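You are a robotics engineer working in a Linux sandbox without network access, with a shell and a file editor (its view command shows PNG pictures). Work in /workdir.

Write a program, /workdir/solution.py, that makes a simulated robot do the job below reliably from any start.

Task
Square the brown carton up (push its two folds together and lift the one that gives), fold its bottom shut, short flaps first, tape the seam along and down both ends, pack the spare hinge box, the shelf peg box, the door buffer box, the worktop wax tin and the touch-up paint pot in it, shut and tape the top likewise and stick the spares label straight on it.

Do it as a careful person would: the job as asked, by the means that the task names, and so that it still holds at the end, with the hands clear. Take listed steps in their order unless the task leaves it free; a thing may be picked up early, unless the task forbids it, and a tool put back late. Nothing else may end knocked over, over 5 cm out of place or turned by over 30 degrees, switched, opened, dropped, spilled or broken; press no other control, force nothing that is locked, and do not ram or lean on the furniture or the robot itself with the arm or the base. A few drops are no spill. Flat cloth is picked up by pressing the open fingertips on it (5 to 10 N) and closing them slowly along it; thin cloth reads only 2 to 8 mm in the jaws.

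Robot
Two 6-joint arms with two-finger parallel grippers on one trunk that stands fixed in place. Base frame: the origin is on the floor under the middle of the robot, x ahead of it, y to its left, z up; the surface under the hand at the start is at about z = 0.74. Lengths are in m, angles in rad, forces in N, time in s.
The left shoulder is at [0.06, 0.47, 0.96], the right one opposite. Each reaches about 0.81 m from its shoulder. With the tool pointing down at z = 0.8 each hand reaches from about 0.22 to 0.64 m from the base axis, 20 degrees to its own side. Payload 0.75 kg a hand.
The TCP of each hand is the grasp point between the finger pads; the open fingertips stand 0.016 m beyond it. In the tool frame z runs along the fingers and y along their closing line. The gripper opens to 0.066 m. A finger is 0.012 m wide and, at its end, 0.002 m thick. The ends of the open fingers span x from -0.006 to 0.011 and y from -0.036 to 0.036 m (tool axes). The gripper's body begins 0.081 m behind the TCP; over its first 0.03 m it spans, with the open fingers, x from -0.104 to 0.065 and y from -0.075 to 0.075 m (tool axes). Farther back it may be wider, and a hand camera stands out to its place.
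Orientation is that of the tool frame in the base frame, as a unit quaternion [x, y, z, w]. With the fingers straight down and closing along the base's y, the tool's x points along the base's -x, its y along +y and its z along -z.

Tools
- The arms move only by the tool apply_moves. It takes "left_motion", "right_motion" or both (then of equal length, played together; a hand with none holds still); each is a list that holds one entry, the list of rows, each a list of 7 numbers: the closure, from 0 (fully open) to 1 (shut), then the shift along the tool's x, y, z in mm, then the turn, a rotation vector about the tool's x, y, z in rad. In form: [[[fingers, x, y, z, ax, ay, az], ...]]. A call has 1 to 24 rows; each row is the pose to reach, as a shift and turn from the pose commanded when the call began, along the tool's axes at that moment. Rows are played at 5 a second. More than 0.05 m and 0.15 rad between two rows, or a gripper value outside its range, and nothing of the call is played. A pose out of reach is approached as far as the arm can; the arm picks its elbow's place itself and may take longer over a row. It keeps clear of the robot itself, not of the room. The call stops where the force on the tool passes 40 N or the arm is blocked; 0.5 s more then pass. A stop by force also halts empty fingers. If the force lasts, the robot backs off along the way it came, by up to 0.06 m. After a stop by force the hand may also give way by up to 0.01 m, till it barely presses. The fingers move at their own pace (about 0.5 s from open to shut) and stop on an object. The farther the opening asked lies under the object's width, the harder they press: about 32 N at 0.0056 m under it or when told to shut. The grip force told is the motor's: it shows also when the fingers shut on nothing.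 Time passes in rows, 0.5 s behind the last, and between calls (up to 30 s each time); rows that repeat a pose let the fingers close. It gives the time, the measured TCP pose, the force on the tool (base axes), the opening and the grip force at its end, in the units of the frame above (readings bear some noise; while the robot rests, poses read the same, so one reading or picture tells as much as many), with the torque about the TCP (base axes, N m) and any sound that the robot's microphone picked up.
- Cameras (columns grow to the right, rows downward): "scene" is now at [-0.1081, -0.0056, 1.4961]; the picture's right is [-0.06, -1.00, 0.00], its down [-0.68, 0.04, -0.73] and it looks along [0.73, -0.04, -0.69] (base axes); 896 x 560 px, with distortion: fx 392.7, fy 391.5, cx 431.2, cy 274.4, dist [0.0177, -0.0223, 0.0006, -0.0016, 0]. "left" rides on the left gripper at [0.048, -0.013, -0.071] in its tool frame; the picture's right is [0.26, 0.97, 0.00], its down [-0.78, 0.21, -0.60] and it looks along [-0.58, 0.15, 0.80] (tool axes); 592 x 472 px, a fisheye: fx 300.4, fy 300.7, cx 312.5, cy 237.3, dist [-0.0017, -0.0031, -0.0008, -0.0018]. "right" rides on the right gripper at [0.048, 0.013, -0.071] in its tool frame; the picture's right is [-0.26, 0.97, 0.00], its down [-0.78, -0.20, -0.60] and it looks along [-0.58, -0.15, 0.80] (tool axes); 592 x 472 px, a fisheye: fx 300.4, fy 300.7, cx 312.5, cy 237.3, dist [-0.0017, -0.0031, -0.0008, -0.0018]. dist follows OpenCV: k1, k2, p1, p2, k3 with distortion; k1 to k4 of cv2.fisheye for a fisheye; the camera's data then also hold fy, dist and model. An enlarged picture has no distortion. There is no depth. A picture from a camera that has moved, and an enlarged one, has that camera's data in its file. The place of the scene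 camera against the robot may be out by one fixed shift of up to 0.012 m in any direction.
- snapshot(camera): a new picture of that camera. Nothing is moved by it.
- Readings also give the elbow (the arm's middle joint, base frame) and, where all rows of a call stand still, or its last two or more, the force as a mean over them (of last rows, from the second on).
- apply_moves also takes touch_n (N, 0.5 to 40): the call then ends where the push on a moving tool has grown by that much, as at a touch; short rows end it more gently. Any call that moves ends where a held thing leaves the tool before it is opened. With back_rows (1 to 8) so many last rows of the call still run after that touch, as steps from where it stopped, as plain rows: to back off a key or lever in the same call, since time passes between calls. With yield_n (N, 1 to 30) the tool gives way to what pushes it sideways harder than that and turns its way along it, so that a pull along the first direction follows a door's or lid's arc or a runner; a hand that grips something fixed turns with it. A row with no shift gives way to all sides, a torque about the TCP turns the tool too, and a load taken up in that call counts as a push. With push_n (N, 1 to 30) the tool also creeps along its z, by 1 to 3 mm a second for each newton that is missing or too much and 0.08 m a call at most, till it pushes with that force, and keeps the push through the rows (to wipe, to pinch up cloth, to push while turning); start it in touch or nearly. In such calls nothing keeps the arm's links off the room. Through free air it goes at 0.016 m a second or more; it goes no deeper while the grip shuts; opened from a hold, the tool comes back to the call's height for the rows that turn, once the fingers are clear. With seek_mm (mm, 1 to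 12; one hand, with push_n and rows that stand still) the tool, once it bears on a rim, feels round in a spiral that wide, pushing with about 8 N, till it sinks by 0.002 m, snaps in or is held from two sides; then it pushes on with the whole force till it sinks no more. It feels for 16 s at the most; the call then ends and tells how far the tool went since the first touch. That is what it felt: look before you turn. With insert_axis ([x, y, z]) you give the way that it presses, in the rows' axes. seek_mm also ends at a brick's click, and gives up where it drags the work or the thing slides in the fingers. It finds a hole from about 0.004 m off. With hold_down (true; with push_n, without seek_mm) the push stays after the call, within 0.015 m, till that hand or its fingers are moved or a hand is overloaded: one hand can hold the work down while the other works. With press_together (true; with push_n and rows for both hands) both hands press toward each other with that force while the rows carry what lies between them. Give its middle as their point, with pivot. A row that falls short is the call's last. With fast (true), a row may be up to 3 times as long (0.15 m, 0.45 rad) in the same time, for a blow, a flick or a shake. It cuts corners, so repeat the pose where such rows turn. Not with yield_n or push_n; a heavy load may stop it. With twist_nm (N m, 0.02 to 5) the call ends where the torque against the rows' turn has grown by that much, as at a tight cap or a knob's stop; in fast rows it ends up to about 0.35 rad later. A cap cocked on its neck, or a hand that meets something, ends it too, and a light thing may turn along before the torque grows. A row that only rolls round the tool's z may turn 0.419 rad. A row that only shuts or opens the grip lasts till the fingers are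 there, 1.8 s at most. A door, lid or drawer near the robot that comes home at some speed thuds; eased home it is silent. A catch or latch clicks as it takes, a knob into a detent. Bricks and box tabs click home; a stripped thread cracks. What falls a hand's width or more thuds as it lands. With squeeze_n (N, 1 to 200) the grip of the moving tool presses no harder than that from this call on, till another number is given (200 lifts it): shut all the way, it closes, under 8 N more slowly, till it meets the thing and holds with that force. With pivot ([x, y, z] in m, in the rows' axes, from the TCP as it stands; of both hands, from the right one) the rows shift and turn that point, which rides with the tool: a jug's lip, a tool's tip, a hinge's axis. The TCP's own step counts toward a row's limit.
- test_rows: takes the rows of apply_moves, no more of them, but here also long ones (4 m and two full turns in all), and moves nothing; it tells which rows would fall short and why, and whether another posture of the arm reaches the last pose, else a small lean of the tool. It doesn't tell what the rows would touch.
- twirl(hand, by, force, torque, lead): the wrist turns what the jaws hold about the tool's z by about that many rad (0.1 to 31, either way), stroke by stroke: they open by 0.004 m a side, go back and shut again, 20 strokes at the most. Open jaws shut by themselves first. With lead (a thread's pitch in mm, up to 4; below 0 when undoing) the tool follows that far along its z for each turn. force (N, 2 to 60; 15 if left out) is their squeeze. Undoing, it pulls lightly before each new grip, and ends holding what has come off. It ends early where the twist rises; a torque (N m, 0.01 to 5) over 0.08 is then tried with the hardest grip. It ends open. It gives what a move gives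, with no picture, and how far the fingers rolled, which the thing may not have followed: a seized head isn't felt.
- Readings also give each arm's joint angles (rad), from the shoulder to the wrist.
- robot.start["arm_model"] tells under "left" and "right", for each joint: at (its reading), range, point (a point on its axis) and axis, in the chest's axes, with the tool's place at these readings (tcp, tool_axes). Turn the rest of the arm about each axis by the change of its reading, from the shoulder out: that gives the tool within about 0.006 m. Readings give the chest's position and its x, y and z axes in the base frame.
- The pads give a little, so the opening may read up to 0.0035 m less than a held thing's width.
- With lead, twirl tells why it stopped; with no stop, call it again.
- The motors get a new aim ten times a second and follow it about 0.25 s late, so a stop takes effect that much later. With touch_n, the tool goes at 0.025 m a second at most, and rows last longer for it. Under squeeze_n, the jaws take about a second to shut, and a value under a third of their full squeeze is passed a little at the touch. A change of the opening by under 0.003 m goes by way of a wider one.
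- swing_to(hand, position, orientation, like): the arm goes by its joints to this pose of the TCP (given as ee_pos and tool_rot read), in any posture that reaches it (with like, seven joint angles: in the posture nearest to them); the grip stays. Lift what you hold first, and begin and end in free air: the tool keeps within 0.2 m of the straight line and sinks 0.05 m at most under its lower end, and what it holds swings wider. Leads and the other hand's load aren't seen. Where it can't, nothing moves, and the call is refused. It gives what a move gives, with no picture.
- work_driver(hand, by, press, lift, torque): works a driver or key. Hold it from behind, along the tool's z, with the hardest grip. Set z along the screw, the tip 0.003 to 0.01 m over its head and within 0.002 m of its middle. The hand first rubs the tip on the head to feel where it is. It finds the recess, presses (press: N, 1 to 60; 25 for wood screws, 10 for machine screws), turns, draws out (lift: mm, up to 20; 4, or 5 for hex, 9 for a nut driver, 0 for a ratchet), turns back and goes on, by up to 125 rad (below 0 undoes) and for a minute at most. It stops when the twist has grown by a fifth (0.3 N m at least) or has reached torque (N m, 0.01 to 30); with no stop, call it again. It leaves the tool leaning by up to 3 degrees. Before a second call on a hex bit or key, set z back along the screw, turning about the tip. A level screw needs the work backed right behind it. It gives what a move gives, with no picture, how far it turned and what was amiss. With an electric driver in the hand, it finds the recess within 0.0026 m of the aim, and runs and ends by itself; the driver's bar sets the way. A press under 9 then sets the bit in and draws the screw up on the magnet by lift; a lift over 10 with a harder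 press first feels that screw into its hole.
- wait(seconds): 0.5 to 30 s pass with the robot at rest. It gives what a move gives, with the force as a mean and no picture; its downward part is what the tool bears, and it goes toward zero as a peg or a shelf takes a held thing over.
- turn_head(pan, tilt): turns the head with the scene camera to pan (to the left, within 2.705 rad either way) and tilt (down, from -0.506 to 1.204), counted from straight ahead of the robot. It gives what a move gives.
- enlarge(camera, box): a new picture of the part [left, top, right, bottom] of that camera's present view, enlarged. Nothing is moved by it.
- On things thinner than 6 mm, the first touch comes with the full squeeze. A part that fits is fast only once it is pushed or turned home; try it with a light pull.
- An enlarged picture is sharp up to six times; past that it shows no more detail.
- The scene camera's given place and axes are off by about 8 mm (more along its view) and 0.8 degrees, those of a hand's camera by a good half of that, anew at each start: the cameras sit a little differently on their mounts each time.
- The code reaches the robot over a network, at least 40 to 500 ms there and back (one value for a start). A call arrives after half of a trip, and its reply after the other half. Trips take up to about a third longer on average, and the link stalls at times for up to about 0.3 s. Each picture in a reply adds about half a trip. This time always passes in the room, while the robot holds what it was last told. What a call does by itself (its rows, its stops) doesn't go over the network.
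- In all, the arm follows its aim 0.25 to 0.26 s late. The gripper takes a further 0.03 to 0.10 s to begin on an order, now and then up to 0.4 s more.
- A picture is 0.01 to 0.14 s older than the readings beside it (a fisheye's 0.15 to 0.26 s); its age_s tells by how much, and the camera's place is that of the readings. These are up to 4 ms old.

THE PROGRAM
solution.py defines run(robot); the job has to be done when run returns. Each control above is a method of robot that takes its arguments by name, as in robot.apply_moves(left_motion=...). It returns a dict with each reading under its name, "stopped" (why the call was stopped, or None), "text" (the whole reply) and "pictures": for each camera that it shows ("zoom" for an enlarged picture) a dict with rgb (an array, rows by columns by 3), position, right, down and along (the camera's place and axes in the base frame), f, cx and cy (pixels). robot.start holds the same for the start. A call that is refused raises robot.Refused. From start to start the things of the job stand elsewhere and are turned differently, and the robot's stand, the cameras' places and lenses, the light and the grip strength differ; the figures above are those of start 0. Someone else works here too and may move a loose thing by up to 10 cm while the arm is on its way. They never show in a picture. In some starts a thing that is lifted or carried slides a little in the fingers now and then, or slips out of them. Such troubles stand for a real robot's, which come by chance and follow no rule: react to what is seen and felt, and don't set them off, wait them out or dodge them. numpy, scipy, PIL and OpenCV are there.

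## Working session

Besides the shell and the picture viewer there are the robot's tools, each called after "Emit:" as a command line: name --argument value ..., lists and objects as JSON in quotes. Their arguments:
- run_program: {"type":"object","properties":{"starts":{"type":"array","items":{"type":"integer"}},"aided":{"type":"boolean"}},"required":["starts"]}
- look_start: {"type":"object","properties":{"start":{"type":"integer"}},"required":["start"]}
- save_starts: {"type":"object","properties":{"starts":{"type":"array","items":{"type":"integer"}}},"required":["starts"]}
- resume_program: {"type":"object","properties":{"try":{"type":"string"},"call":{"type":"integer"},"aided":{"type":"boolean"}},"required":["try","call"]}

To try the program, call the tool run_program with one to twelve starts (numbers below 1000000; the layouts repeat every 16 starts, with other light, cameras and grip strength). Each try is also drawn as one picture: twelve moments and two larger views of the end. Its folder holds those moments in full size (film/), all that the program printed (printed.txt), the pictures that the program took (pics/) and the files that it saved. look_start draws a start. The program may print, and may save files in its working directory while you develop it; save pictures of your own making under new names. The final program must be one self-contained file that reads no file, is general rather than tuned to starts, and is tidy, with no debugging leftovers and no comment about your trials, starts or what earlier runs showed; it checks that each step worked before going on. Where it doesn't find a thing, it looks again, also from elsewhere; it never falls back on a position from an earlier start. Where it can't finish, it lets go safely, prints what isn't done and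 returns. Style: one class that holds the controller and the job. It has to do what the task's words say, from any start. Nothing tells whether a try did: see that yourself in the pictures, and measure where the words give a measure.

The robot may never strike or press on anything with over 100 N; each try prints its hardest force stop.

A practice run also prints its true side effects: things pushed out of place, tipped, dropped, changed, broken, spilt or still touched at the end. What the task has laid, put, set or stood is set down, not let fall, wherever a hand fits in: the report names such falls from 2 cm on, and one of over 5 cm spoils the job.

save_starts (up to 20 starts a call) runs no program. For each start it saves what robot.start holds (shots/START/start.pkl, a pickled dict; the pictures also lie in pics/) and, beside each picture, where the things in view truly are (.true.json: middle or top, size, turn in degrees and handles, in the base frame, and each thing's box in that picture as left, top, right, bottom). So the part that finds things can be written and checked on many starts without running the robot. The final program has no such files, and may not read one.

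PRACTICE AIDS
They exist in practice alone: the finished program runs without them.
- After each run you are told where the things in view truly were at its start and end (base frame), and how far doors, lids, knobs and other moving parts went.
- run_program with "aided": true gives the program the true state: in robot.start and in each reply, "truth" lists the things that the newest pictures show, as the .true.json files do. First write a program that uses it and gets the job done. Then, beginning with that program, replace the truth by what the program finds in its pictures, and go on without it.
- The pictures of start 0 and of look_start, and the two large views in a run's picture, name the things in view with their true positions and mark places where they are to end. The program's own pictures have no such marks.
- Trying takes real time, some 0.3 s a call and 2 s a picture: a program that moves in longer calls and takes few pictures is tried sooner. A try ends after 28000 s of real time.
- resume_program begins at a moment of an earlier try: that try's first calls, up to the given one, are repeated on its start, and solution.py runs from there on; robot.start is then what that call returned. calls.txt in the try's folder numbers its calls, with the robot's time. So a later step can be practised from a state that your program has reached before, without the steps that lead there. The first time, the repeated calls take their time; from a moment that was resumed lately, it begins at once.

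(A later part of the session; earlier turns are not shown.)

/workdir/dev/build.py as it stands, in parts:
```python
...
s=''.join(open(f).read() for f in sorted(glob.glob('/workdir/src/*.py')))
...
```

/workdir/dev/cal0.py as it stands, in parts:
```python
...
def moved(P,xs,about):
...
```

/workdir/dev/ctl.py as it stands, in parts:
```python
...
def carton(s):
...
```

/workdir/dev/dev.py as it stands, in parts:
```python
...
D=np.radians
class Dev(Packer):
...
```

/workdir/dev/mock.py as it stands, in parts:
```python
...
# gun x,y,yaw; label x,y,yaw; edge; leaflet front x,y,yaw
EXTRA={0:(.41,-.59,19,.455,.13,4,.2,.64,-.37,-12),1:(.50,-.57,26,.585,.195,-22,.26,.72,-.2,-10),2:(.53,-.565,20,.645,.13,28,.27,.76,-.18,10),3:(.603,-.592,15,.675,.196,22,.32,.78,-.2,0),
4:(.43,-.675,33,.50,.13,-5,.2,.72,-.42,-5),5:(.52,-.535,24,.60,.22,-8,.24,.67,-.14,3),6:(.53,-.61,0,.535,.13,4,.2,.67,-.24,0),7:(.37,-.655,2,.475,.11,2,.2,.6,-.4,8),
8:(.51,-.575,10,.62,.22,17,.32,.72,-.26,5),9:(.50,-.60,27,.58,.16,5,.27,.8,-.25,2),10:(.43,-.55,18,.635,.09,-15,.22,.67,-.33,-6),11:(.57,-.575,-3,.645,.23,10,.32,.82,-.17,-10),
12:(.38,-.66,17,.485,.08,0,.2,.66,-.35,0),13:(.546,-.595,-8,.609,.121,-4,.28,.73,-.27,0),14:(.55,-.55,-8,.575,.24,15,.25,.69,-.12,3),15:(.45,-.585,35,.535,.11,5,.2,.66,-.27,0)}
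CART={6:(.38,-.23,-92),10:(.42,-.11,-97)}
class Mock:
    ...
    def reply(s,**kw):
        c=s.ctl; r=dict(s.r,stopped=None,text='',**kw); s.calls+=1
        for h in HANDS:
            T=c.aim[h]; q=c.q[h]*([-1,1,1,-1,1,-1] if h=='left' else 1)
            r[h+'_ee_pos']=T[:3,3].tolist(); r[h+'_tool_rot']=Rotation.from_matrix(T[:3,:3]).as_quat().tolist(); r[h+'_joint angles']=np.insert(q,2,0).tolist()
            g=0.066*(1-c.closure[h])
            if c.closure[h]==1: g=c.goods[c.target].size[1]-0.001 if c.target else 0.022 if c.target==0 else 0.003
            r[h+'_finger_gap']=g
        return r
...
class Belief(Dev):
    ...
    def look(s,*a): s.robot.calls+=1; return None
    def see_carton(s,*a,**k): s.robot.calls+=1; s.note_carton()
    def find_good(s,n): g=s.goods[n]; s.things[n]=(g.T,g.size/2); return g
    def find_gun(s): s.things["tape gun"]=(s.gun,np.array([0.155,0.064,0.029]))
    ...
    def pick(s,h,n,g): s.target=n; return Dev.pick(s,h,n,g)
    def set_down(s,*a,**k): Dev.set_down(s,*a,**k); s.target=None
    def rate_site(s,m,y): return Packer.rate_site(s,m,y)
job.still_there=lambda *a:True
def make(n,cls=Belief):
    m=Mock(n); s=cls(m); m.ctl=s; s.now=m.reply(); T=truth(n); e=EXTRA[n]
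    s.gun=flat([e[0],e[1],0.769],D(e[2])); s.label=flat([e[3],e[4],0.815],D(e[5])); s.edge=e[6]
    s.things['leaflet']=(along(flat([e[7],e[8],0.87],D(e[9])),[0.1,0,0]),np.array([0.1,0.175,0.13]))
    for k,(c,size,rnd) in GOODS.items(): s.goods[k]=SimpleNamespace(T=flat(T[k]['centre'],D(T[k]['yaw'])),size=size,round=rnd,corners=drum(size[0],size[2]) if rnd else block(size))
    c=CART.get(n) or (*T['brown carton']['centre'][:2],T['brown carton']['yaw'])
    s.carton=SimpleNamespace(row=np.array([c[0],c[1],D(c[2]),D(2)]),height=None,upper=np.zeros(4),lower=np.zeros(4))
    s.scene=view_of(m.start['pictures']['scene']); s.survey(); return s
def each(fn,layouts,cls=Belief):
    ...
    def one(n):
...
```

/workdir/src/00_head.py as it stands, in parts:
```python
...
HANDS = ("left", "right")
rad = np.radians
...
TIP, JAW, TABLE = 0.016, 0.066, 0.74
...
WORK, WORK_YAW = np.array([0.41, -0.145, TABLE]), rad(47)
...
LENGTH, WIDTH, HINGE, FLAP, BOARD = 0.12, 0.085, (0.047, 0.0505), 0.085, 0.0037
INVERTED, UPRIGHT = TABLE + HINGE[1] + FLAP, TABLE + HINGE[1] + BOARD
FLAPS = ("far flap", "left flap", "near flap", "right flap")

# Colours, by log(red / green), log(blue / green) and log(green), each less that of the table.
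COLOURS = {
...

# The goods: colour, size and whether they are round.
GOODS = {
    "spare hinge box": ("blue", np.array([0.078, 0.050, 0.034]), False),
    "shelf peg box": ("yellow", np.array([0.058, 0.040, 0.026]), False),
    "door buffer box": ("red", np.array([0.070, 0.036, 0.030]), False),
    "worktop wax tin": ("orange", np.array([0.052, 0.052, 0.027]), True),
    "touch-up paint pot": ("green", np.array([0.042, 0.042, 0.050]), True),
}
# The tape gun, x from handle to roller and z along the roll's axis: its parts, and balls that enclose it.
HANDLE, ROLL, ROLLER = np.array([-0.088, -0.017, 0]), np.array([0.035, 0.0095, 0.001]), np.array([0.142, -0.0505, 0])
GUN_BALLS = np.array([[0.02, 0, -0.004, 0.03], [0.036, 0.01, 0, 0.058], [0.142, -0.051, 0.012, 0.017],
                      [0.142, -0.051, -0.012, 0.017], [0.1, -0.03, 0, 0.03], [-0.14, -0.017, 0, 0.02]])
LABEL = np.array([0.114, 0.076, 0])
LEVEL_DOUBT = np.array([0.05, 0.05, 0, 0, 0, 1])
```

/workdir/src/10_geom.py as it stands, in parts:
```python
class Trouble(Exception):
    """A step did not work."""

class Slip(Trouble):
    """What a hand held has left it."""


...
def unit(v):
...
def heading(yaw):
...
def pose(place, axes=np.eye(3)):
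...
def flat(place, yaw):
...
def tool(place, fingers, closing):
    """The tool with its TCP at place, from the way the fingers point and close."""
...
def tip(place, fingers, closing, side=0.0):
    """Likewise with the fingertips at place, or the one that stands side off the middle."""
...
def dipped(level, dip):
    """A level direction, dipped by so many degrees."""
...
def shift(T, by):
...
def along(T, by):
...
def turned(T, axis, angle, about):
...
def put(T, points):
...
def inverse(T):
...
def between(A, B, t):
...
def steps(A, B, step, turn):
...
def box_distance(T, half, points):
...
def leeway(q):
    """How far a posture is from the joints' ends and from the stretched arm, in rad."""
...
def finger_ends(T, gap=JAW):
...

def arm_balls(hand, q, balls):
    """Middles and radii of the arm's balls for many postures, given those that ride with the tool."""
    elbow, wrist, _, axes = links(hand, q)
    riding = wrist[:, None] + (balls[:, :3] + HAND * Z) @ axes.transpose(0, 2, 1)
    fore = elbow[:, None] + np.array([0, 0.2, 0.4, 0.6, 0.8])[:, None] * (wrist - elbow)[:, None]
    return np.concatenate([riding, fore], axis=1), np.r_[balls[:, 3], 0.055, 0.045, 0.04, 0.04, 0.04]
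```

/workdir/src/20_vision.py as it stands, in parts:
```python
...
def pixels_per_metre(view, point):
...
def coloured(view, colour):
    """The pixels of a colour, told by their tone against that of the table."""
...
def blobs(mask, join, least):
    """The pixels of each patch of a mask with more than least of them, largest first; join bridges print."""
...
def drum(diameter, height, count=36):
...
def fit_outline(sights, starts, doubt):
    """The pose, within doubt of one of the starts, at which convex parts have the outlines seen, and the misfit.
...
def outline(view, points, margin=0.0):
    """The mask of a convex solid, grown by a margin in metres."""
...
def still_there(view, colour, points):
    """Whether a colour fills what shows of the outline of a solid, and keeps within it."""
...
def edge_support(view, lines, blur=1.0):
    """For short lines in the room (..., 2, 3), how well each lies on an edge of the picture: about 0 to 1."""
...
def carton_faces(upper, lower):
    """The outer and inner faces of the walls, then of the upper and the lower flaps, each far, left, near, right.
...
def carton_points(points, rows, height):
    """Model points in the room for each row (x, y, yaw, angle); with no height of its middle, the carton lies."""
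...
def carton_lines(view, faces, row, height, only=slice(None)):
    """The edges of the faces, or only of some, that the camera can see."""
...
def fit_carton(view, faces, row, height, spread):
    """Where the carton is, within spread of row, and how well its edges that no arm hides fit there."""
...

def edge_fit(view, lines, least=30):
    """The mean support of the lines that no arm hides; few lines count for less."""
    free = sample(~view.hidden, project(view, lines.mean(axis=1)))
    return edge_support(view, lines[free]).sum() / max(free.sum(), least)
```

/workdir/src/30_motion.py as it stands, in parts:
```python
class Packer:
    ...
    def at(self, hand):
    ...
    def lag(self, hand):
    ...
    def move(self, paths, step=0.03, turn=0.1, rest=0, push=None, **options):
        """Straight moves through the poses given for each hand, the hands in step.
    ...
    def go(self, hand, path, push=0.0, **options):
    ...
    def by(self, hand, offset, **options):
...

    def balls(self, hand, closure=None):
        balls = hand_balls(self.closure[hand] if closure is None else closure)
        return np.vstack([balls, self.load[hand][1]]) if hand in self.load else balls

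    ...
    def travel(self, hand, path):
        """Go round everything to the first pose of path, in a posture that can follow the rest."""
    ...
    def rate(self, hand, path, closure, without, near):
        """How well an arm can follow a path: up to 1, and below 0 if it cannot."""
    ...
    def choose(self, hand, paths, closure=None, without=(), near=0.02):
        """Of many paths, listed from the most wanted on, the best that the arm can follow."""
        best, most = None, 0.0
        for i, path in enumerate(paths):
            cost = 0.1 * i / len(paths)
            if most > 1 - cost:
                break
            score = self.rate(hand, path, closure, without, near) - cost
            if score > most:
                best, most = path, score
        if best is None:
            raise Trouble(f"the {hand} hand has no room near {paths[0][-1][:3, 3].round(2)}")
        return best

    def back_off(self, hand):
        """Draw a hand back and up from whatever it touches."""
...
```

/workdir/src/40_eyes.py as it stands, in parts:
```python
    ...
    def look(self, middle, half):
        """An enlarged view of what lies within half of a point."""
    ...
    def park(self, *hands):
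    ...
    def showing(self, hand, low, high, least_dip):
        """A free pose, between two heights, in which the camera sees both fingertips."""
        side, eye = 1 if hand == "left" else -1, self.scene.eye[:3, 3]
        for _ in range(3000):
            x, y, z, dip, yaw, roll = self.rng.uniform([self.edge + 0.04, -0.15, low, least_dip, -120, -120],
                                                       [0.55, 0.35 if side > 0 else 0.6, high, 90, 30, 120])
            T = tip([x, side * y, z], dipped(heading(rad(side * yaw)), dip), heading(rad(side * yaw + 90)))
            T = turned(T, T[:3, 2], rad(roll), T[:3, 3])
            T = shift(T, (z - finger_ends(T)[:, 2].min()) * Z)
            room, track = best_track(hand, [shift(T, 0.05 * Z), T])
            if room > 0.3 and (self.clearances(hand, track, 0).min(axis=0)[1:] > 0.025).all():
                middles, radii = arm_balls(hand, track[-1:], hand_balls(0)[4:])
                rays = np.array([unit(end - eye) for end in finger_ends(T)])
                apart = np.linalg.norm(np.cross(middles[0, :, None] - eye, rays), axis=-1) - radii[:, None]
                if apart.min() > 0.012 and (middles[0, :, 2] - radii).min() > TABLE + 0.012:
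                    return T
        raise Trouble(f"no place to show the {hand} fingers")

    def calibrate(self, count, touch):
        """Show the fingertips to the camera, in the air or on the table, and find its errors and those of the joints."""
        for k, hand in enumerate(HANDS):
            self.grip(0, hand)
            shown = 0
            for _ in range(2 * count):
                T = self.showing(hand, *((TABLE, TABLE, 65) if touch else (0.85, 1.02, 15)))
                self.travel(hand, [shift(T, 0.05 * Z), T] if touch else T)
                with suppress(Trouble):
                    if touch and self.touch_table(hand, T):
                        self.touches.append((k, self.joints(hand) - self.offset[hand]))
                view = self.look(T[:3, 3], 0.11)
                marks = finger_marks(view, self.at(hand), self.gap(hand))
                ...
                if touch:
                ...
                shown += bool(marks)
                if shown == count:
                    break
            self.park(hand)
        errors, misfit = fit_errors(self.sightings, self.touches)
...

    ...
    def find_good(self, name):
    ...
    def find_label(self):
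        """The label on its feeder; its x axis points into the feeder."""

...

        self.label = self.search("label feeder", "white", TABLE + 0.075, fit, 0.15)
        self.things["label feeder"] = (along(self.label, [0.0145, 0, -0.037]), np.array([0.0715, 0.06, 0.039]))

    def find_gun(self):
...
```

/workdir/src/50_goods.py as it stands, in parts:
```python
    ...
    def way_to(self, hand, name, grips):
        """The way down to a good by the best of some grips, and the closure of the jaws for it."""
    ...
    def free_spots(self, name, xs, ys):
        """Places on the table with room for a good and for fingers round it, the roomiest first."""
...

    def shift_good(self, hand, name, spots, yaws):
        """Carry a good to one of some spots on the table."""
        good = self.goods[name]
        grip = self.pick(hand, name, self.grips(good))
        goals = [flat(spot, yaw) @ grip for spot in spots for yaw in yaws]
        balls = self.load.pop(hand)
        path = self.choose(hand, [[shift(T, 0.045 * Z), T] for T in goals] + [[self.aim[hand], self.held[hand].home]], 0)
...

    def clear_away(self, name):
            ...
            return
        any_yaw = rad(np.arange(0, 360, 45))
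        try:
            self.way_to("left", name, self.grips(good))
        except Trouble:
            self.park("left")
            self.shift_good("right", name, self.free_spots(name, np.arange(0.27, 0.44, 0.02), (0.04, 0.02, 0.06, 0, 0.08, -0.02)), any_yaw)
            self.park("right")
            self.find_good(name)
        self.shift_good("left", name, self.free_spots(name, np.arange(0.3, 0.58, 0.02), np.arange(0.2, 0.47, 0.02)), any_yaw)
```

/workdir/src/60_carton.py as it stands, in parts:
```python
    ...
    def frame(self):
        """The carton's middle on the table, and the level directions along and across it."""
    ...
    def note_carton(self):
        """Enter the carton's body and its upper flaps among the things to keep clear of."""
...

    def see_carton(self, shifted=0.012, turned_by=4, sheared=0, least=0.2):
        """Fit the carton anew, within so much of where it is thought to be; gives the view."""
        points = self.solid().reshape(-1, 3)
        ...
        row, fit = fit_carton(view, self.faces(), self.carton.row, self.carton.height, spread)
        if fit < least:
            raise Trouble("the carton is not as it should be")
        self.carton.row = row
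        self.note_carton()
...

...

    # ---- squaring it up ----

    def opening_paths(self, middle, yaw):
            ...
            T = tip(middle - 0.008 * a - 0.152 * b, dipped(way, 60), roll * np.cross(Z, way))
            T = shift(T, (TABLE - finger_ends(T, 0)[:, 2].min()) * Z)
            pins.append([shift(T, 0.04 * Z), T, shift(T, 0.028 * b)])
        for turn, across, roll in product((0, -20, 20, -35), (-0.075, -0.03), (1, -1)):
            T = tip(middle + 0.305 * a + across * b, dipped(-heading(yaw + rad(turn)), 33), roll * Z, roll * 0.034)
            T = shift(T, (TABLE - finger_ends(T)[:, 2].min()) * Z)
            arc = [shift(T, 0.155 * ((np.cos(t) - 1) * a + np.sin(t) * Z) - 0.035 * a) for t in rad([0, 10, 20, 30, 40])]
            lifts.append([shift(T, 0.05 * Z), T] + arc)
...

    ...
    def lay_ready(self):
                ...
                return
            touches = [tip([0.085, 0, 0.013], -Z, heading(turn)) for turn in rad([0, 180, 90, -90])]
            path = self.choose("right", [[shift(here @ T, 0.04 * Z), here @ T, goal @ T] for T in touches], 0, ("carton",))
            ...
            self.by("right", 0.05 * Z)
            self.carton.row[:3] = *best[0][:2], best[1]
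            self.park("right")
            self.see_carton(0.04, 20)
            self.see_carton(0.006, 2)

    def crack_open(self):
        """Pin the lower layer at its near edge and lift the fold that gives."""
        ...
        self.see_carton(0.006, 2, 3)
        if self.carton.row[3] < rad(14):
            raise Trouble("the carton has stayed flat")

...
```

```bash
cd /workdir; python3 - <<'E'
def sub(p,a,b,n=1):
    t=open(p).read(); assert t.count(a)>=1,(p,a); open(p,'w').write(t.replace(a,b) if n==0 else t.replace(a,b,n))
sub('src/00_head.py','''FLAPS = ("far flap", "left flap", "near flap", "right flap")
''','''FLAPS = ("far flap", "left flap", "near flap", "right flap")
FAR, LEFT, NEAR, RIGHT = range(4)
''')
sub('src/00_head.py','''LABEL = np.array''','''# The roller's way in mm from the middle of the carton's top, the gun's pitch, and its push ahead and upward in N.
TAPE_ON = [(175, 50, 53, 0, 0), (150, 30, 53, 0, 0), (147, -22, 62, 0, 0), (134, -22, 65, -6, 0), (134, 5, 58, -5, 0),
           (133, 20, 56, -3, 0), (118, 28, 56, 0, 0), (108, 14, 56, 0, -3), (80, 12, 60, 0, -7), (35, 12, 64, 0, -7)]
TAPE_OFF = [(-40, 12, 54, 0, -7), (-110, 12, 45, 0, -7), (-122, 12, 30, 0, -5), (-138, 2, 28, 0, 0), (-132, -18, 26, 5, 0),
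            (-117, -12, 26, 5, 0), (-117, -60, 26, 5, 0), (-124, -60, 40, 5, 0), (-130, -60, 49, 5, 0),
            (-165, -55, 49, 0, 0), (-170, 60, 50, 0, 0)]
LABEL = np.array''')
sub('src/00_head.py','''# The goods: colour, size and whether they are round.
''','''# The goods: colour, size and whether they are round; then where each stands in the carton, from its floor's middle.
''')
sub('src/00_head.py','''# The tape gun,''','''BERTHS = dict(zip(GOODS, ([0, -0.02, 0], [0, -0.02, 0.034], [0.075, 0, 0], [-0.078, 0, 0], [0, 0.04, 0])))
# The tape gun,''')
sub('src/10_geom.py','''def arm_balls(''','''def resting(T, z, gap=JAW):
    """A tool pose raised or lowered till its fingertips reach down to z."""
    return shift(T, (z - finger_ends(T, gap)[:, 2].min()) * Z)


def arm_balls(''')
sub('src/40_eyes.py','''            T = turned(T, T[:3, 2], rad(roll), T[:3, 3])
            T = shift(T, (z - finger_ends(T)[:, 2].min()) * Z)
''','''            T = resting(turned(T, T[:3, 2], rad(roll), T[:3, 3]), z)
''')
sub('src/40_eyes.py','''        raise Trouble(f"no place to show the {hand} fingers")
''','')
sub('src/40_eyes.py','''            shown = 0
            for _ in range(2 * count):
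                T = self.showing(hand, *((TABLE, TABLE, 65) if touch else (0.85, 1.02, 15)))
''','''            shown = sum(arm == k for arm, _ in self.touches) if touch else 0
            for _ in range(2 * count):
                T = self.showing(hand, *((TABLE, TABLE, 65) if touch else (0.85, 1.02, 15))) if shown < count else None
                if T is None:
                    break
''')
sub('src/40_eyes.py','''                if shown == count:
                    break
''','')
sub('src/40_eyes.py','''in which the camera sees both fingertips."""''','''in which the camera sees both fingertips, if there is one."""''')
c='src/60_carton.py'
sub(c,'''            T = shift(T, (TABLE - finger_ends(T, 0)[:, 2].min()) * Z)
''','''            T = resting(T, TABLE, 0)
''',0)
sub(c,'''            T = shift(T, (TABLE - finger_ends(T)[:, 2].min()) * Z)
''','''            T = resting(T, TABLE)
''',0)
t=open(c).read(); a=t.index('            touches = [tip([0.085'); b=t.index('    def crack_open')
t=t[:a]+'''            paths = {}
            for hand, x, side in (("left", -0.07, 1), ("right", 0.21, -1)):
                touches = [resting(tip([x, 0, 0], dipped(heading(way), dip), roll * heading(way + np.pi / 2)), 0.008, 0)
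                           for dip, way, roll in product((75, 60, 45, 35), rad([60 - 35 * side, 90 - 35 * side]), (1, -1))]
                with suppress(Trouble):
                    paths[hand] = self.choose(hand, [[shift(here @ T, 0.04 * Z), here @ T, goal @ T, shift(goal @ T, 0.04 * Z)]
                                                     for T in touches], 1, ("carton", *HANDS), near=0.012)
            self.together(paths, 1, {hand: -7 * Z for hand in paths})
            self.carton.row[:3] = *best[0][:2], best[1]
            self.see_carton(*((0.03, 8) if len(paths) == 2 else (0.12, 45)))
            self.see_carton(0.006, 2)

'''+t[b:]
t=t.replace('rad(14):','rad(6):')
t=t.replace('''    def see_carton(self, shifted=0.012, turned_by=4, sheared=0, least=0.2):
        """Fit the carton anew, within so much of where it is thought to be; gives the view."""''','''    def see_carton(self, shifted=0.012, turned_by=4, sheared=0, bent=(0, 0, 0, 0), least=0.2):
        """Fit the carton and its upper flaps anew, within so much of where they are thought to be; gives the view."""''')
t=t.replace('''        if fit < least:
            raise Trouble("the carton is not as''','''        if any(bent):
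            for k in np.flatnonzero(bent):
                self.carton.upper[k] = fit_flap(view, self.carton, row, k, bent[k])
            row, fit = fit_carton(view, self.faces(), row, self.carton.height, np.minimum(spread, [0.008, 0.008, 0.05, 0.07]))
        if fit < least:
            raise Trouble("the carton is not as''')
t=t.replace('''    # ---- squaring it up ----
''','''    # ---- moving the carton ----

    def together(self, paths, closure, push):
        """The hands meet the carton at the second poses of their paths, take it along and leave it for the last."""
        if not paths:
            raise Trouble("the carton is out of reach")
        for hand, path in paths.items():
            self.closure[hand] = float(closure)
            self.travel(hand, path)
        self.see_carton(0.006, 2)
        push = {hand: np.broadcast_to(push[hand], (len(path) - 2, 3)) for hand, path in paths.items()}
        self.move({hand: path[1] for hand, path in paths.items()}, step=0.005)
        self.move({hand: path[1:-1] for hand, path in paths.items()}, step=0.012, turn=0.06, push=push)
        self.move({hand: path[-2:] for hand, path in paths.items()}, step=0.01)
        self.carton_among_things = self.things.pop("carton")
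        for name in FLAPS:
            self.things.pop(name, None)

    def pinch(self, frames, spins, closure, turns, dips):
        """Press the long walls between the hands, and take the point between them through frames, spinning it."""
        paths, push = {}, {}
        for hand, side in zip(HANDS, (1, -1)):
            choices, wall = [], side * (WIDTH + BOARD) * Y
            for turn, dip, roll in product(turns, dips, (1, -1)):
                way = heading(side * rad(turn - 90))
                T = tip(wall, way, roll * np.cross(Z, way))
                path = [F @ turned(turned(T, np.cross(Z, way), rad(dip) * np.cos(spin) ** 3, wall), Y, spin, wall)
                        for F, spin in zip(frames, spins)]
                choices.append([shift(path[0], side * 0.03 * frames[0][:3, 1])] + path + [shift(path[-1], side * 0.03 * frames[-1][:3, 1])])
            paths[hand] = self.choose(hand, choices, closure, ("carton", *FLAPS, *HANDS), near=0.012)
            push[hand] = [-side * 7 * F[:3, 1] for F in frames]
        self.together(paths, closure, push)

    def slide(self, place, yaw, within=0.012):
        """Slide the standing carton to a place."""
        for _ in range(4):
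            z = max(self.carton.height - 0.025, UPRIGHT + 0.005)
            here, goal = flat([*self.carton.row[:2], z], self.carton.row[2]), flat([*place[:2], z], yaw)
            if steps(here, goal, within, 6 * within) == 1:
                return
            self.pinch([between(here, goal, t) for t in np.linspace(0, 1, 5)], np.zeros(5), 1, (0, 25, 45), (25, 35, 45))
            self.carton.row[:3] = *place[:2], yaw
            self.note_carton()
            self.park()
            self.see_carton(0.035, 12, 4)
        raise Trouble("the carton does not follow the hands")

    def turn_over(self):
        """Lift the carton between the hands, turn it end over end and stand it on its taped bottom."""
        middle, yaw = self.frame()[0], self.carton.row[2]
        heights = [INVERTED - 0.028, *[0.935] * 9, UPRIGHT + 0.04, UPRIGHT + 0.027]
        frames, spins = [flat([*middle[:2], z], yaw) for z in heights], np.r_[0, np.linspace(0, np.pi, 9), np.pi, np.pi]
        try:
            self.pinch(frames, spins, 0, (0,), (18, 26))
        except NoRoom:
            self.pinch(frames, -spins, 0, (0,), (18, 26))
        self.carton.height, self.carton.row[3] = UPRIGHT, np.pi - self.carton.row[3]
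        self.carton.upper, self.carton.lower = self.carton.lower, self.carton.upper
        self.note_carton()
        self.park()
        self.see_carton(0.04, 10, 3, (10, 10, 10, 10))

    # ---- squaring it up ----
''')
t=t.replace('''        self.carton_among_things = self.things.pop("carton")
        for name in FLAPS:
            self.things.pop(name, None)
''','')
t=t.replace('''            self.carton.row[:3] = *best[0][:2], best[1]
            self.see_carton(*(''','''            self.carton.row[:3] = *best[0][:2], best[1]
            self.note_carton()
            self.park()
            self.see_carton(*(''')
open(c,'w').write(t)
sub('src/10_geom.py','''class Slip(''','''class NoRoom(Trouble):
    """No way was found to do a step; nothing has moved."""


class Slip(''')
sub('src/30_motion.py','raise Trouble(f"the {hand} hand has no room','raise NoRoom(f"the {hand} hand has no room')
sub('src/30_motion.py','''    def balls(''','''    def bear(self, hand, force, reach=0.02):
        """Push with a force on what the fingers meet within reach of their aim."""
        way, gone, more = unit(force), 0.0, 0.0
        for _ in range(6):
            self.by(hand, more * way, push=force, step=0.004)
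            more = self.lag(hand) @ way
            gone += more
            if abs(more) < 0.002:
                return
            if abs(gone) > reach:
                break
        raise Trouble(f"the {hand} hand does not meet the carton where it should")

    def balls(''')
sub('src/20_vision.py','''def edge_fit(view, lines, least=30):''','''def fit_flap(view, carton, row, k, spread):
    """The bend of an upper flap, within spread degrees of what it is thought to be."""

    def fit(bend):
        faces = carton_faces(np.where(np.arange(4) == k, bend, carton.upper), carton.lower)
        lines = carton_lines(view, faces, row, carton.height, slice(8 + 2 * k, 10 + 2 * k))
        return edge_fit(view, carton_points(lines, [row], carton.height)[0], blur=2)

    return max(carton.upper[k] + rad(np.arange(-spread, spread + 1, 1.5)), key=fit)


def edge_fit(view, lines, least=30, blur=1):''')
sub('src/20_vision.py','edge_support(view, lines[free]).sum()','edge_support(view, lines[free], blur).sum()')
E
cat > src/70_flaps.py <<'E'

    # ---- the flaps ----

    def hinge(self, k):
        """The middle of an upper flap's hinge, the way along it and the level way into the carton."""
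        middle, f, n = self.frame()
        e, way = heading(self.carton.row[2] + self.carton.row[3]), 1 if k < 2 else -1
        root = middle + way * (WIDTH * e if k % 2 else LENGTH * f) + (self.carton.height + HINGE[k % 2] - TABLE) * Z
        return (root, f, -way * n) if k % 2 else (root, e, -way * np.cross(e, Z))

    def on_flap(self, k, run, bend, r, off=0.0):
        """A point off a flap's outer face, run along its hinge and r from it, at a bend in degrees."""
        root, way, inward = self.hinge(k)
        return root + run * way + r * dipped(inward, bend - 90) - (off + BOARD) * dipped(inward, bend)

    def bend(self, k):
        return np.degrees(self.carton.upper[k])

    def expect(self, k, bend):
        self.carton.upper[k] = rad(bend)
        self.note_carton()

    def hold_carton(self):
        """The left hand keeps the carton in place by the left flap: on its edge if it stands up, else gripping it."""
        _, f, inward = self.hinge(LEFT)
        upright = self.bend(LEFT) > -18
        if upright:
            edge = self.on_flap(LEFT, 0.065, self.bend(LEFT), FLAP, -BOARD / 2)
            holds = [tool(edge + 0.006 * inward + 0.01 * Z, dipped(inward, 30), roll * f) for roll in (1, -1)]
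            paths = [[shift(T, 0.04 * Z), T] for T in holds]
        else:
            holds = [tool(self.on_flap(LEFT, 0, bend, FLAP - 0.016, -BOARD / 2), dipped(inward, 90 + bend), roll * inward)
                     for bend, roll in product((self.bend(LEFT) - 8, self.bend(LEFT) - 16), (1, -1))]
            paths = [[along(T, [0, 0, -0.055]), T] for T in holds]
        path = self.choose("left", paths, 0, (FLAPS[LEFT], "right"))
        self.closure["left"] = 0.0
        self.travel("left", path)
        self.see_carton(0.006, 2)
        self.go("left", path[1], step=0.008)
        if upright:
            self.bear("left", -7 * Z, 0.012)
        else:
            self.grip(1, "left")
            if self.gap("left") < 0.0008:
                raise Trouble("the flap is not in the jaws")
        return path[0]

    def let_carton_go(self, clear):
        self.grip(0, "left")
        self.go("left", clear, step=0.01)
        self.park("left")

    def square(self):
        """Push the near wall round, past the right angle, till the tube stays square."""
        clear, goal = self.hold_carton(), rad(106)
        for _ in range(5):
            if self.carton.row[3] > rad(87):
                break
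            (root, e, _), (_, f, n), yaw = self.hinge(NEAR), self.frame(), self.carton.row[2]
            corner = root + WIDTH * e - 0.015 * Z
            points = [corner - 0.13 * heading(yaw + t) - BOARD * heading(yaw + t - np.pi / 2)
                      for t in np.linspace(self.carton.row[3], goal, 6)]
            paths = [[tip(point, dipped(f, dip), roll * n) for point in [points[0] - 0.03 * f] + points]
                     for dip, roll in product((45, 55, 35), (1, -1))]
            path = self.choose("right", paths, 1, ("carton", *FLAPS))
            self.closure["right"] = 1.0
            self.travel("right", path)
            self.go("right", path[1:], step=0.01)
            self.call("wait", seconds=3)
            self.go("right", path[-2::-1], step=0.02)
            self.carton.row[:2] += WIDTH * (e - heading(yaw + rad(84)))[:2]
            self.carton.row[3] = rad(84)
            self.note_carton()
            self.park("right")
            self.see_carton(0.03, 10, 18)
            goal += 0.9 * (np.pi / 2 - self.carton.row[3])
        self.let_carton_go(clear)
        self.see_carton(0.012, 4, 5, (10, 10, 10, 10))
        if abs(self.carton.row[3] - np.pi / 2) > rad(6):
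            raise Trouble("the carton is not square")

    def crease(self, k, fingers, lead_in, squeezes):
        """With the jaws astride a short wall, press its flap down into the carton, so that it stays nearly shut.

        lead_in gives places of the inner fingertip, inward of the hinge and above it; squeezes, how far inward and the gap.
        """
        root, e, inward = self.hinge(k)
        packed = self.carton.height == UPRIGHT
        depth = -0.017 if packed else -0.024

        def place(x, z, gap, roll):
            return tip(root + (0.01 if packed else 0.04) * e + x * inward + z * Z, fingers, roll * inward, -roll * gap / 2)

        lead_in = lead_in + [(lead_in[-1][0], depth)]
        paths = [[place(x, z, JAW, roll) for x, z in lead_in] for roll in (1, -1)]
        path = self.choose("right", paths, 0, ("carton", FLAPS[k]), near=0.01)
        roll = 1 if path is paths[0] else -1
        self.closure["right"] = 0.0
        self.travel("right", path)
        self.go("right", path[1:], step=0.009)
        for x, gap in squeezes[:len(squeezes) - packed]:
            self.closure["right"] = 1 - gap / JAW
            for _ in range(2):
                with suppress(Slip):
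                    self.go("right", place(x, depth, gap, roll), step=0.003, rest=2)
                    break
        self.call("wait", seconds=10)
        self.closure["right"] = 0.25
        for _ in range(2):
            with suppress(Slip):
                self.go("right", place(0.036, depth, 0.05, roll), step=0.006)
                break
        self.go("right", place(0.03, 0.09, 0.05, roll), step=0.015)
        self.expect(k, 62)

    def dragging_path(self, k, sense, bends, dips, way, roll):
        """The fingers lie over a flap's edge and draw it toward them: inward if sense is 1, outward if it is -1."""
        path = []
        for bend in bends:
            dip = np.interp(abs(bend), *dips)
            off = (sense - 1) * BOARD / 2
            if dip + sense * bend < 90:
                point = self.on_flap(k, 0, bend, FLAP - 0.004, -BOARD / 2) + 0.025 * dipped(way, dip) + 0.013 * dipped(way, dip - 90)
            else:
                point = self.on_flap(k, 0, bend, 0.06, off + sense * 0.002)
            path.append(tip(point, dipped(way, dip), roll * np.cross(Z, way)))
        return [shift(path[0], 0.04 * Z)] + path

    def shut_short_flaps(self):
        """Fold the near flap and the far flap in, and crease them."""
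        if min(self.bend(NEAR), self.bend(FAR)) > 55:
            return
        _, f, n = self.frame()
        clear = self.hold_carton()
        if self.bend(NEAR) < 55:
            arc = [(0.055 * np.sin(t) - off * np.cos(t), 0.055 * np.cos(t) + off * np.sin(t)) for t, off
                   in [(self.carton.upper[NEAR], 0.04)] + [(t, 0.008) for t in np.linspace(self.carton.upper[NEAR], np.pi / 2, 8)]]
            self.crease(NEAR, 0.45 * n - Z, arc, [(0.041, 0.045), (0.028, 0.032), (0.019, 0.023), (0.011, 0.015)])
        if self.bend(FAR) < 35:
            paths = [self.dragging_path(FAR, 1, np.linspace(self.bend(FAR), 100, 11), ([0, 20, 70], [30, 32, dip]), f, roll)
                     for dip, roll in product((88, 80), (1, -1))]
            path = self.choose("right", paths, 1, ("carton", FLAPS[FAR], FLAPS[NEAR]), near=0.01)
            self.closure["right"] = 1.0
            self.travel("right", path)
            self.go("right", path[1:], step=0.01)
            self.call("wait", seconds=3)
            self.go("right", path[-2:-5:-1] + [shift(path[-4], 0.07 * Z)], step=0.015)
            self.expect(FAR, 42)
        self.let_carton_go(clear)
        self.park("right")
        self.see_carton(0.025, 8, 8, (40, 10, 25, 10))
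        if 25 < self.bend(FAR) < 55:
            _, f, n = self.frame()
            self.crease(FAR, 0.58 * f + 0.65 * n - Z, [(0.034, 0.1), (0.036, 0.05), (0.042, 0)], [(0.027, 0.045), (0.018, 0.031), (0.011, 0.024)])
            self.park("right")
            self.see_carton(0.025, 8, 8, (30, 10, 15, 10))
        if min(self.bend(NEAR), self.bend(FAR)) < 55:
            raise Trouble("a short flap stands too high")

    def top(self):
        """The middle of the shut carton's top."""
        return np.array([*self.carton.row[:2], self.carton.height + HINGE[1] + BOARD])

    def shut_long_flaps(self):
        """Fold both long flaps in together, and leave the left fingertips across the seam to hold them."""
        _, f, n = self.frame()
        paths = {}
        for hand, k, way, dips, closure in (("left", LEFT, -n, (33, 33), 0), ("right", RIGHT, unit(n + 0.6 * f), (45, 55), 1)):
            marks = [(self.bend(k), 0.035)] + [(t, 0.004) for t in [*np.linspace(self.bend(k), 0, 3), *range(15, 91, 15)]]
            choices = [[tip(self.on_flap(k, -0.05, t, 0.062, off), dipped(way, np.interp(t, (0, 90), dips)), roll * np.cross(Z, way))
                        for t, off in marks] for roll in (1, -1)]
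            paths[hand] = self.choose(hand, choices, closure, ("carton", *FLAPS, *HANDS))
            self.closure[hand] = float(closure)
            self.travel(hand, paths[hand])
        self.see_carton(0.006, 2)
        self.move({hand: path[1:-1] for hand, path in paths.items()}, step=0.008,
                  push={hand: np.outer([0, 0, 0, 0, 0, -1, -2, -3], Z) for hand in HANDS})
        self.go("right", resting(paths["right"][-1], self.top()[2] - 0.002, 0), step=0.004, push=-8 * Z)
        self.go("left", resting(paths["left"][-1], self.top()[2] + 0.002), step=0.004, push=-4 * Z)
        self.carton.upper[:] = np.pi / 2
        before = self.top()
        self.see_carton(0.02, 6, 4)
        over = resting(shift(paths["left"][-1], self.top() - before - 0.033 * n), self.top()[2])
        self.go("left", shift(over, 0.002 * Z), step=0.005, push=-4 * Z)
        self.go("left", over, push=-16 * Z)
        self.call("wait", seconds=3)
        self.by("right", 0.03 * Z + 0.03 * dipped(unit(-n - 0.6 * f), -55), step=0.01)
        self.park("right")
        self.see_carton(0.008, 3, 3, (0, 0, 0, 45))
        if self.bend(RIGHT) < 78:
            raise Trouble("the long flaps have not stayed down")
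        self.expect(RIGHT, 90)

    def spread_long_flaps(self):
        """Bend both long flaps outward together, to make room for a hand."""
        if max(self.bend(LEFT), self.bend(RIGHT)) < -22:
            return
        _, f, n = self.frame()
        paths = {}
        for hand, k, ways in (("left", LEFT, [-n]), ("right", RIGHT, [unit(n + 0.3 * f), n])):
            choices = [self.dragging_path(k, -1, np.linspace(self.bend(k), -88, 10), ([0, 60], [dip, dip + 12]), way, roll)
                       for way, dip, roll in product(ways, (40, 33), (1, -1))]
            paths[hand] = self.choose(hand, choices, 1, (FLAPS[k], *HANDS), near=0.01)
            self.closure[hand] = 1.0
            self.travel(hand, paths[hand])
        self.see_carton(0.006, 2)
        self.move({hand: path[1:] for hand, path in paths.items()}, step=0.008)
        self.call("wait", seconds=6)
        self.move({hand: path[-2:4:-1] + [shift(path[5], 0.06 * Z)] for hand, path in paths.items()}, step=0.012)
        self.expect(LEFT, -35)
        self.expect(RIGHT, -35)
        self.park()
        self.see_carton(0.025, 8, 4, (10, 35, 10, 35))
        if max(self.bend(LEFT), self.bend(RIGHT)) > -22:
            raise Trouble("the long flaps have not stayed out")
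E
cat > src/75_tape.py <<'E'

    # ---- the tape ----

    def gun_pose(self, roller, pitch, ahead):
        """The tool pose that brings the held gun's roller to a point, its nose pitched down by so many degrees."""
        u, v = dipped(ahead, pitch), dipped(ahead, pitch - 90)
        return along(pose(roller, np.column_stack([u, v, np.cross(u, v)])), -ROLLER) @ self.held["right"].grip

    def note_gun(self, grip):
        self.held["right"].grip = grip
        self.load["right"] = (4.5, np.c_[put(inverse(grip), GUN_BALLS[:, :3]), GUN_BALLS[:, 3]])
        self.nose["right"] = put(inverse(grip), ROLLER)

    def take_gun(self):
        """Lift the tape gun by its handle."""
        self.find_gun()
        grip = tool([-0.078, -0.017, -0.004], dipped(X, 27), Y)
        T = self.gun @ grip
        self.closure["right"] = 0.0
        self.travel("right", [shift(T, 0.07 * Z), T])
        before = self.gun
        if not still_there(self.look(put(before, ROLL), 0.14), "tape", put(before, drum(0.106, 0.05) + ROLL)):
            raise Trouble("the tape gun has moved")
        self.go("right", T, step=0.01)
        self.grip(1, "right")
        if not 0.012 < self.gap("right") < 0.03:
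            self.grip(0, "right")
            raise Trouble("the tape gun is not in the jaws")
        del self.things["tape gun"]
        self.held["right"] = SimpleNamespace(name="tape gun", home=T, opening=0)
        self.note_gun(grip)
        self.by("right", 0.16 * Z, step=0.02)

    def see_gun(self):
        """Find how the gun sits in the jaws, from its roll as seen in a few poses."""
        sights, roll = [], drum(0.106, 0.05) + ROLL
        for place, yaw in (([0.45, -0.42, 0.9], 5), ([0.44, -0.3, 0.98], 30), ([0.42, -0.33, 0.92], 60)):
            with suppress(NoRoom):
                self.travel("right", self.choose("right", [[self.gun_pose(np.add(place, [0, 0, up]), 50, heading(rad(yaw)))] for up in (0, 0.04)]))
                middle = put(self.at("right") @ inverse(self.held["right"].grip), ROLL)
                view = self.look(middle, 0.13)
                near = outline(view, put(self.at("right") @ inverse(self.held["right"].grip), roll), 0.025)
                scale = pixels_per_metre(view, middle)
                sights += [(view, self.at("right"), pixels, roll)
                           for pixels in blobs(coloured(view, "tape") & near, 0.02 * scale, (0.03 * scale) ** 2)[:1]]
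        if len(sights) < 2:
            raise Trouble("the tape gun is not to be seen in the hand")
        handle = pose([-0.078, -0.017, -0.004])
        T, misfit = fit_outline([(*rest, corners - handle[:3, 3]) for *rest, corners in sights],
                                [inverse(self.held["right"].grip) @ handle], np.array([0.003, 0.001, 0.003, 0.02, 0.08, 0.02]))
        if misfit > 0.004:
            raise Trouble("the tape gun sits badly in the hand")
        self.note_gun(handle @ inverse(T))

    def return_gun(self):
        home = self.held["right"].home
        self.set_down("right", [shift(home, 0.08 * Z), home])
        self.nose["right"] = TIP * Z
        self.things["tape gun"] = (self.gun, np.array([0.155, 0.064, 0.029]))

    def run_tape(self, marks):
        _, f, _ = self.frame()
        path = [self.gun_pose(self.top() + (x * f + z * Z) / 1000, pitch, f) for x, z, pitch, _, _ in marks]
        return path, [ahead * f + up * Z for *_, ahead, up in marks]

    def tape_seam(self):
        """Tape up the far wall, along the seam and down the near wall, while the left hand holds the flaps."""
        for tries_left in (2, 1, 0):
            try:
                self.take_gun()
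                break
            except Trouble:
                if not tries_left or "right" in self.held:
                    raise
                self.back_off("right")
                self.park("right")
        self.see_gun()
        self.see_carton(0.008, 3, 2)
        _, f, n = self.frame()
        (first, first_push), (second, second_push) = self.run_tape(TAPE_ON), self.run_tape(TAPE_OFF)
        self.travel("right", first + second)
        self.go("right", first[1:], push=first_push[1:], step=0.005, turn=0.04)
        aside = shift(self.aim["left"], 0.06 * n + 0.05 * f)
        self.go("left", [shift(self.aim["left"], 0.03 * Z + 0.03 * n), shift(aside, 0.03 * Z), shift(aside, 0.005 * Z)], step=0.012)
        self.go("left", aside, push=-14 * Z, step=0.004)
        self.heard = ""
        self.go("right", second, push=second_push, step=0.006, turn=0.04)
        self.by("left", 0.04 * Z + 0.03 * n, step=0.012)
        cut = "snap" in self.heard
        self.return_gun()
        self.park()
        self.see_carton(0.02, 6, 3, (0, 45, 0, 45))
        if min(self.bend(LEFT), self.bend(RIGHT)) < 80 or not cut:
            raise Trouble("the tape does not hold the flaps")
        self.carton.upper[:] = np.pi / 2
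        self.note_carton()
E
cat > src/80_pack.py <<'E'

    # ---- packing ----

    def packing_paths(self, name, grip):
        """The ways down into the carton to a good's berth, with the good either way round."""
        good, yaw = self.goods[name], self.carton.row[2]
        floor = flat([*self.carton.row[:2], TABLE + 2 * BOARD], yaw)
        berth = put(floor, BERTHS[name]) + good.size[2] / 2 * Z
        entry = put(floor, np.multiply(BERTHS[name], [0.7, 0.5, 0])) + (0.2 + good.size[2] / 2) * Z
        way = np.arctan2(grip[1, 1], grip[0, 1]) - np.pi / 2
        return [[flat(place, yaw + turn - way) @ grip for place in (entry, berth + 0.04 * Z, berth)] for turn in (0, np.pi)]

    def packing_grips(self, name):
        """The grips with which the right hand can bring a good to its berth."""
        good, grips = self.goods[name], []
        for lean in (0, 12, -12, 22, -22, 30, -30):
            choices = self.grips(good, 0.015, (lean,))
            if max(self.rate("right", path, 1 - good.size[1] / JAW, ("carton", *HANDS), 0.012)
                   for path in self.packing_paths(name, choices[0])) > 0.55:
                grips += choices
        if not grips:
            raise NoRoom(f"no way into the carton for the {name}")
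        return grips

    def pack(self, name):
        """Put a good in the carton; the left hand first brings it within reach of the right if need be."""
        self.find_good(name)
        grips = self.packing_grips(name)
        try:
            self.way_to("right", name, grips)
        except NoRoom:
            self.hand_over(name, grips)
        grip = self.pick("right", name, grips)
        self.see_carton(0.008, 3)
        load = self.load.pop("right")
        path = self.choose("right", self.packing_paths(name, grip), 1 - self.goods[name].size[1] / JAW, ("carton",), near=0.012)
        self.load["right"] = load
        self.goods[name].T = path[-1] @ inverse(grip)
        self.set_down("right", path, max(0, 1 - (self.goods[name].size[1] + 0.012) / JAW))
        self.park("right")
        self.see_carton(0.02, 6)
        self.packed.append(name)

    def hand_over(self, name, grips):
        """The left hand stands a good where the right can take it by one of some grips."""
        good, goals = self.goods[name], []
        for spot, yaw in product(self.free_spots(name, np.arange(0.29, 0.44, 0.02), (0.04, 0.02, 0.06, 0)), rad(np.arange(0, 180, 30))):
            paths = [[shift(T, 0.045 * Z), T] for T in (flat(spot, yaw) @ grip for grip in grips[::1 + 2 * good.round])]
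            if len(goals) < 12 and any(self.rate("right", path, 0, (name, *HANDS), 0.012) > 0.7 for path in paths):
                goals += [flat(spot, yaw), flat(spot, yaw + np.pi)]
        self.shift_good("left", name, goals)
        self.park("left")
        self.find_good(name)

    # ---- the label ----

    def take_label(self):
        """Peel the label off its feeder by the end that stands out; gives the way its jaws face."""
        self.find_label()
        d, front = self.label[:3, 0], put(self.label, -LABEL[0] / 2 * X)
        paths = [[tip(front + x * d + z * Z, dipped(d, dip), roll * Z) for x, z in ((-0.03, 0.012), (0.015, 0), (-0.09, 0.036), (-0.09, 0.14))]
                 for dip, roll in product((20, 25, 30), (1, -1))]
        path = self.choose("left", paths, 0.55, ("label feeder",), near=0.01)
        self.closure["left"] = 0.55
        self.travel("left", path)
        self.go("left", path[1], step=0.006)
        self.grip(1, "left")
        self.go("left", path[2], step=0.006)
        self.go("left", path[3], step=0.015)
        return np.sign(path[0][2, 1])

    def stick_label(self):
        """Lay the label beside the tape, along the carton, and press it on."""
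        roll = self.take_label()
        self.see_carton(0.008, 3)
        _, f, n = self.frame()
        end = self.top() + 0.043 * n - LABEL[0] / 2 * f
        path = [tip(end + x * f + z * Z, dipped(f, dip), roll * Z)
                for x, z, dip in ((0.024, 0.12, 30), (0.024, 0.07, 30), (0.018, 0.045, 28), (0.015, 0.025, 25), (0.015, 0.01, 22))]
        self.load["left"] = (0, np.array([[0, 0, 0.05, 0.04], [0, 0, 0.09, 0.04]]))
        self.travel("left", path)
        del self.load["left"]
        self.go("left", path[1:], step=0.006)
        self.dab(end + 0.09 * f, False)
        self.grip(0.8, "left")
        self.go("left", [shift(path[-1], 0.004 * Z - 0.04 * f), shift(path[-1], 0.05 * Z - 0.07 * f)], step=0.006)
        self.by("right", 0.03 * Z, step=0.01)
        self.park("left")
        for x in (0.06, 0.035, 0.01, 0.104):
            self.dab(end + x * f, True)
        self.park()

    def dab(self, point, lift):
        _, f, n = self.frame()
        touches = [resting(tip(point, dipped(way, dip), roll * n), point[2], 0.04)
                   for way, dip, roll in product((f, -f), (90, 80, 70), (1, -1))]
        path = self.choose("right", [[shift(T, 0.04 * Z), T] for T in touches], 0.4, ("carton", *FLAPS), near=0.01)
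        self.closure["right"] = 0.4
        self.travel("right", path)
        self.go("right", [shift(path[1], 0.008 * Z), path[1]] + [path[0]] * lift, step=0.006, push=[0 * Z, -6 * Z] + [0 * Z] * lift)
E
python3 - <<'E'
def sub(p,a,b):
    t=open(p).read(); assert a in t,(p,a); open(p,'w').write(t.replace(a,b))
g='/workdir/src/50_goods.py'
sub(g,'''    def shift_good(self, hand, name, spots, yaws):
        """Carry a good to one of some spots on the table."""''','''    def shift_good(self, hand, name, goals):
        """Carry a good to one of some poses on the table."""''')
sub(g,'''        goals = [flat(spot, yaw) @ grip for spot in spots for yaw in yaws]
''','''        goals = [T @ grip for T in goals]
''')
sub(g,'''        any_yaw = rad(np.arange(0, 360, 45))
''','''
        def places(xs, ys):
            return [flat(spot, yaw) for spot in self.free_spots(name, xs, ys) for yaw in rad(np.arange(0, 360, 45))]

''')
sub(g,'except Trouble:','except NoRoom:')
sub(g,'''self.free_spots(name, np.arange(0.27, 0.44, 0.02), (0.04, 0.02, 0.06, 0, 0.08, -0.02)), any_yaw)''','''places(np.arange(0.27, 0.44, 0.02), (0.04, 0.02, 0.06, 0, 0.08, -0.02)))''')
sub(g,'''self.free_spots(name, np.arange(0.3, 0.58, 0.02), np.arange(0.2, 0.47, 0.02)), any_yaw)''','''places(np.arange(0.3, 0.58, 0.02), np.arange(0.2, 0.47, 0.02)))''')
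m='/workdir/dev/mock.py'
sub(m,"0:(.41,-.59,19,.455,.13,4,.2,.64,-.37,-12)","0:(.482,-.564,14,.45,.124,4,.222,.71,-.35,-11)")
sub(m,"7:(.37,-.655,2,.475,.11,2,.2,.6,-.4,8)","7:(.368,-.641,-4,.476,.109,2,.226,.622,-.409,11)")
sub(m,"12:(.38,-.66,17,.485,.08,0,.2,.66,-.35,0)","12:(.374,-.656,10,.48,.08,0,.222,.66,-.34,-1)")
sub(m,"np.array([0.1,0.175,0.13])","np.array([0.1,0.22,0.13])")
sub(m,"    def rate_site(s,m,y): return Packer","""    def see_gun(s): pass
    def bear(s,h,F,*a): s.go(h,s.aim[h],push=F)
    def take_gun(s): s.target=0; Dev.take_gun(s); s.target=None; s.heard='snap'
    def call(s,*a,**k): s.heard='snap'; return Dev.call(s,*a,**k)
    def play(s,tracks,**k):
        for row in zip(*tracks.values()):
            q=dict(s.q); q.update({h:e[0] for h,e in zip(tracks,row)})
            (a,ra),(b,rb)=(arm_balls(h,q[h][None],s.balls(h)) for h in HANDS)
            d=(np.linalg.norm(a[0][:,None]-b[0],axis=-1)-ra[:,None]-rb).min()
            for key,v in [('hands',d)]+[('room',leeway(q[h])) for h in tracks]+[(n,(box_distance(*s.things[n],p[0])-r).min()) for n in ('trunk','leaflet','label feeder','tape gun') if n in s.things for p,r in ((a,ra),(b,rb))]:
                s.low[key]=min(s.low.get(key,9),v)
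        return Dev.play(s,tracks,**k)
    low={}
    def step(s,fn,*a):
        s.low={}; c=s.robot.calls
        try: fn(*a)
        finally:
            bad={k:round(float(v),3) for k,v in s.low.items() if v<(0.06 if k=='room' else 0.004)}
            if bad: print(fn.__name__,bad)
    def rate_site(s,m,y): return Packer""")
sub(m,"s.note_carton()\n","s.believe(*a); s.note_carton()\n    def believe(s,a=0,b=0,c=0,*r):\n        if c==18: s.carton.row[3]=np.pi/2\n")
E
cat > /tmp/m2.py <<'E'
import sys; sys.path.insert(0,'/workdir/dev')
from mock import *
def fn(s):
    for k,n in enumerate(GOODS):
        s.goods[n].T=flat([0.34+0.09*(k%3),0.34+0.09*(k//3),s.goods[n].T[2,3]],0.5*k); s.find_good(n)
    s.things.pop('unseen',None); s.park()
    s.carton=SimpleNamespace(row=np.array([*WORK[:2],WORK_YAW,D(57)]),height=INVERTED,upper=np.zeros(4),lower=np.zeros(4)); s.carton.row[:2]+=WIDTH*(heading(WORK_YAW+np.pi/2)-heading(WORK_YAW+D(57)))[:2]; s.note_carton()
    s.step(s.square); s.carton.row[:]=*WORK[:2],WORK_YAW,np.pi/2; s.note_carton()
    s.step(s.shut_short_flaps); s.step(s.shut_long_flaps); s.step(s.tape_seam)
    s.step(s.slide,[max(0.4,s.edge+0.11),-0.19],D(10)); s.step(s.turn_over); s.step(s.spread_long_flaps)
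    for n in GOODS: s.step(s.pack,n)
    s.step(s.slide,WORK,WORK_YAW); s.step(s.shut_short_flaps); s.step(s.shut_long_flaps); s.step(s.tape_seam)
    s.step(s.slide,[0.42,-0.12],0); s.step(s.stick_label)
class B(Belief): verbose=len(sys.argv)==2
each(fn,[int(a) for a in sys.argv[1:]] or range(16),B)
E
export OMP_NUM_THREADS=1; python3 dev/build.py; python3 dev/lint.py; python3 /tmp/m2.py 13
```

```text
13 6s shut_short_flaps {'room': 0.038} | tape_seam {'tape gun': -0.041} | TROUBLE the tape gun has slipped out ['step', 'tape_seam', 'return_gun']
```

```bash
cd /workdir; python3 - <<'E'
def sub(p,a,b):
    t=open(p).read(); assert a in t,(p,a); open(p,'w').write(t.replace(a,b))
m='dev/mock.py'
sub(m,"            r[h+'_finger_gap']=g","            if h in c.held and c.closure[h]==1: g=0.022 if c.held[h].name=='tape gun' else c.goods[c.held[h].name].size[1]\n            r[h+'_finger_gap']=g")
sub(m,"'label feeder','tape gun') if n in s.things","'label feeder','tape gun') if n in s.things and not (n=='tape gun' and s.target==0)")
E
export OMP_NUM_THREADS=1; python3 /tmp/m2.py 13
```

```text
13 8s shut_short_flaps {'room': 0.038} | TROUBLE no way into the carton for the spare hinge box ['step', 'pack', 'packing_grips']
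```

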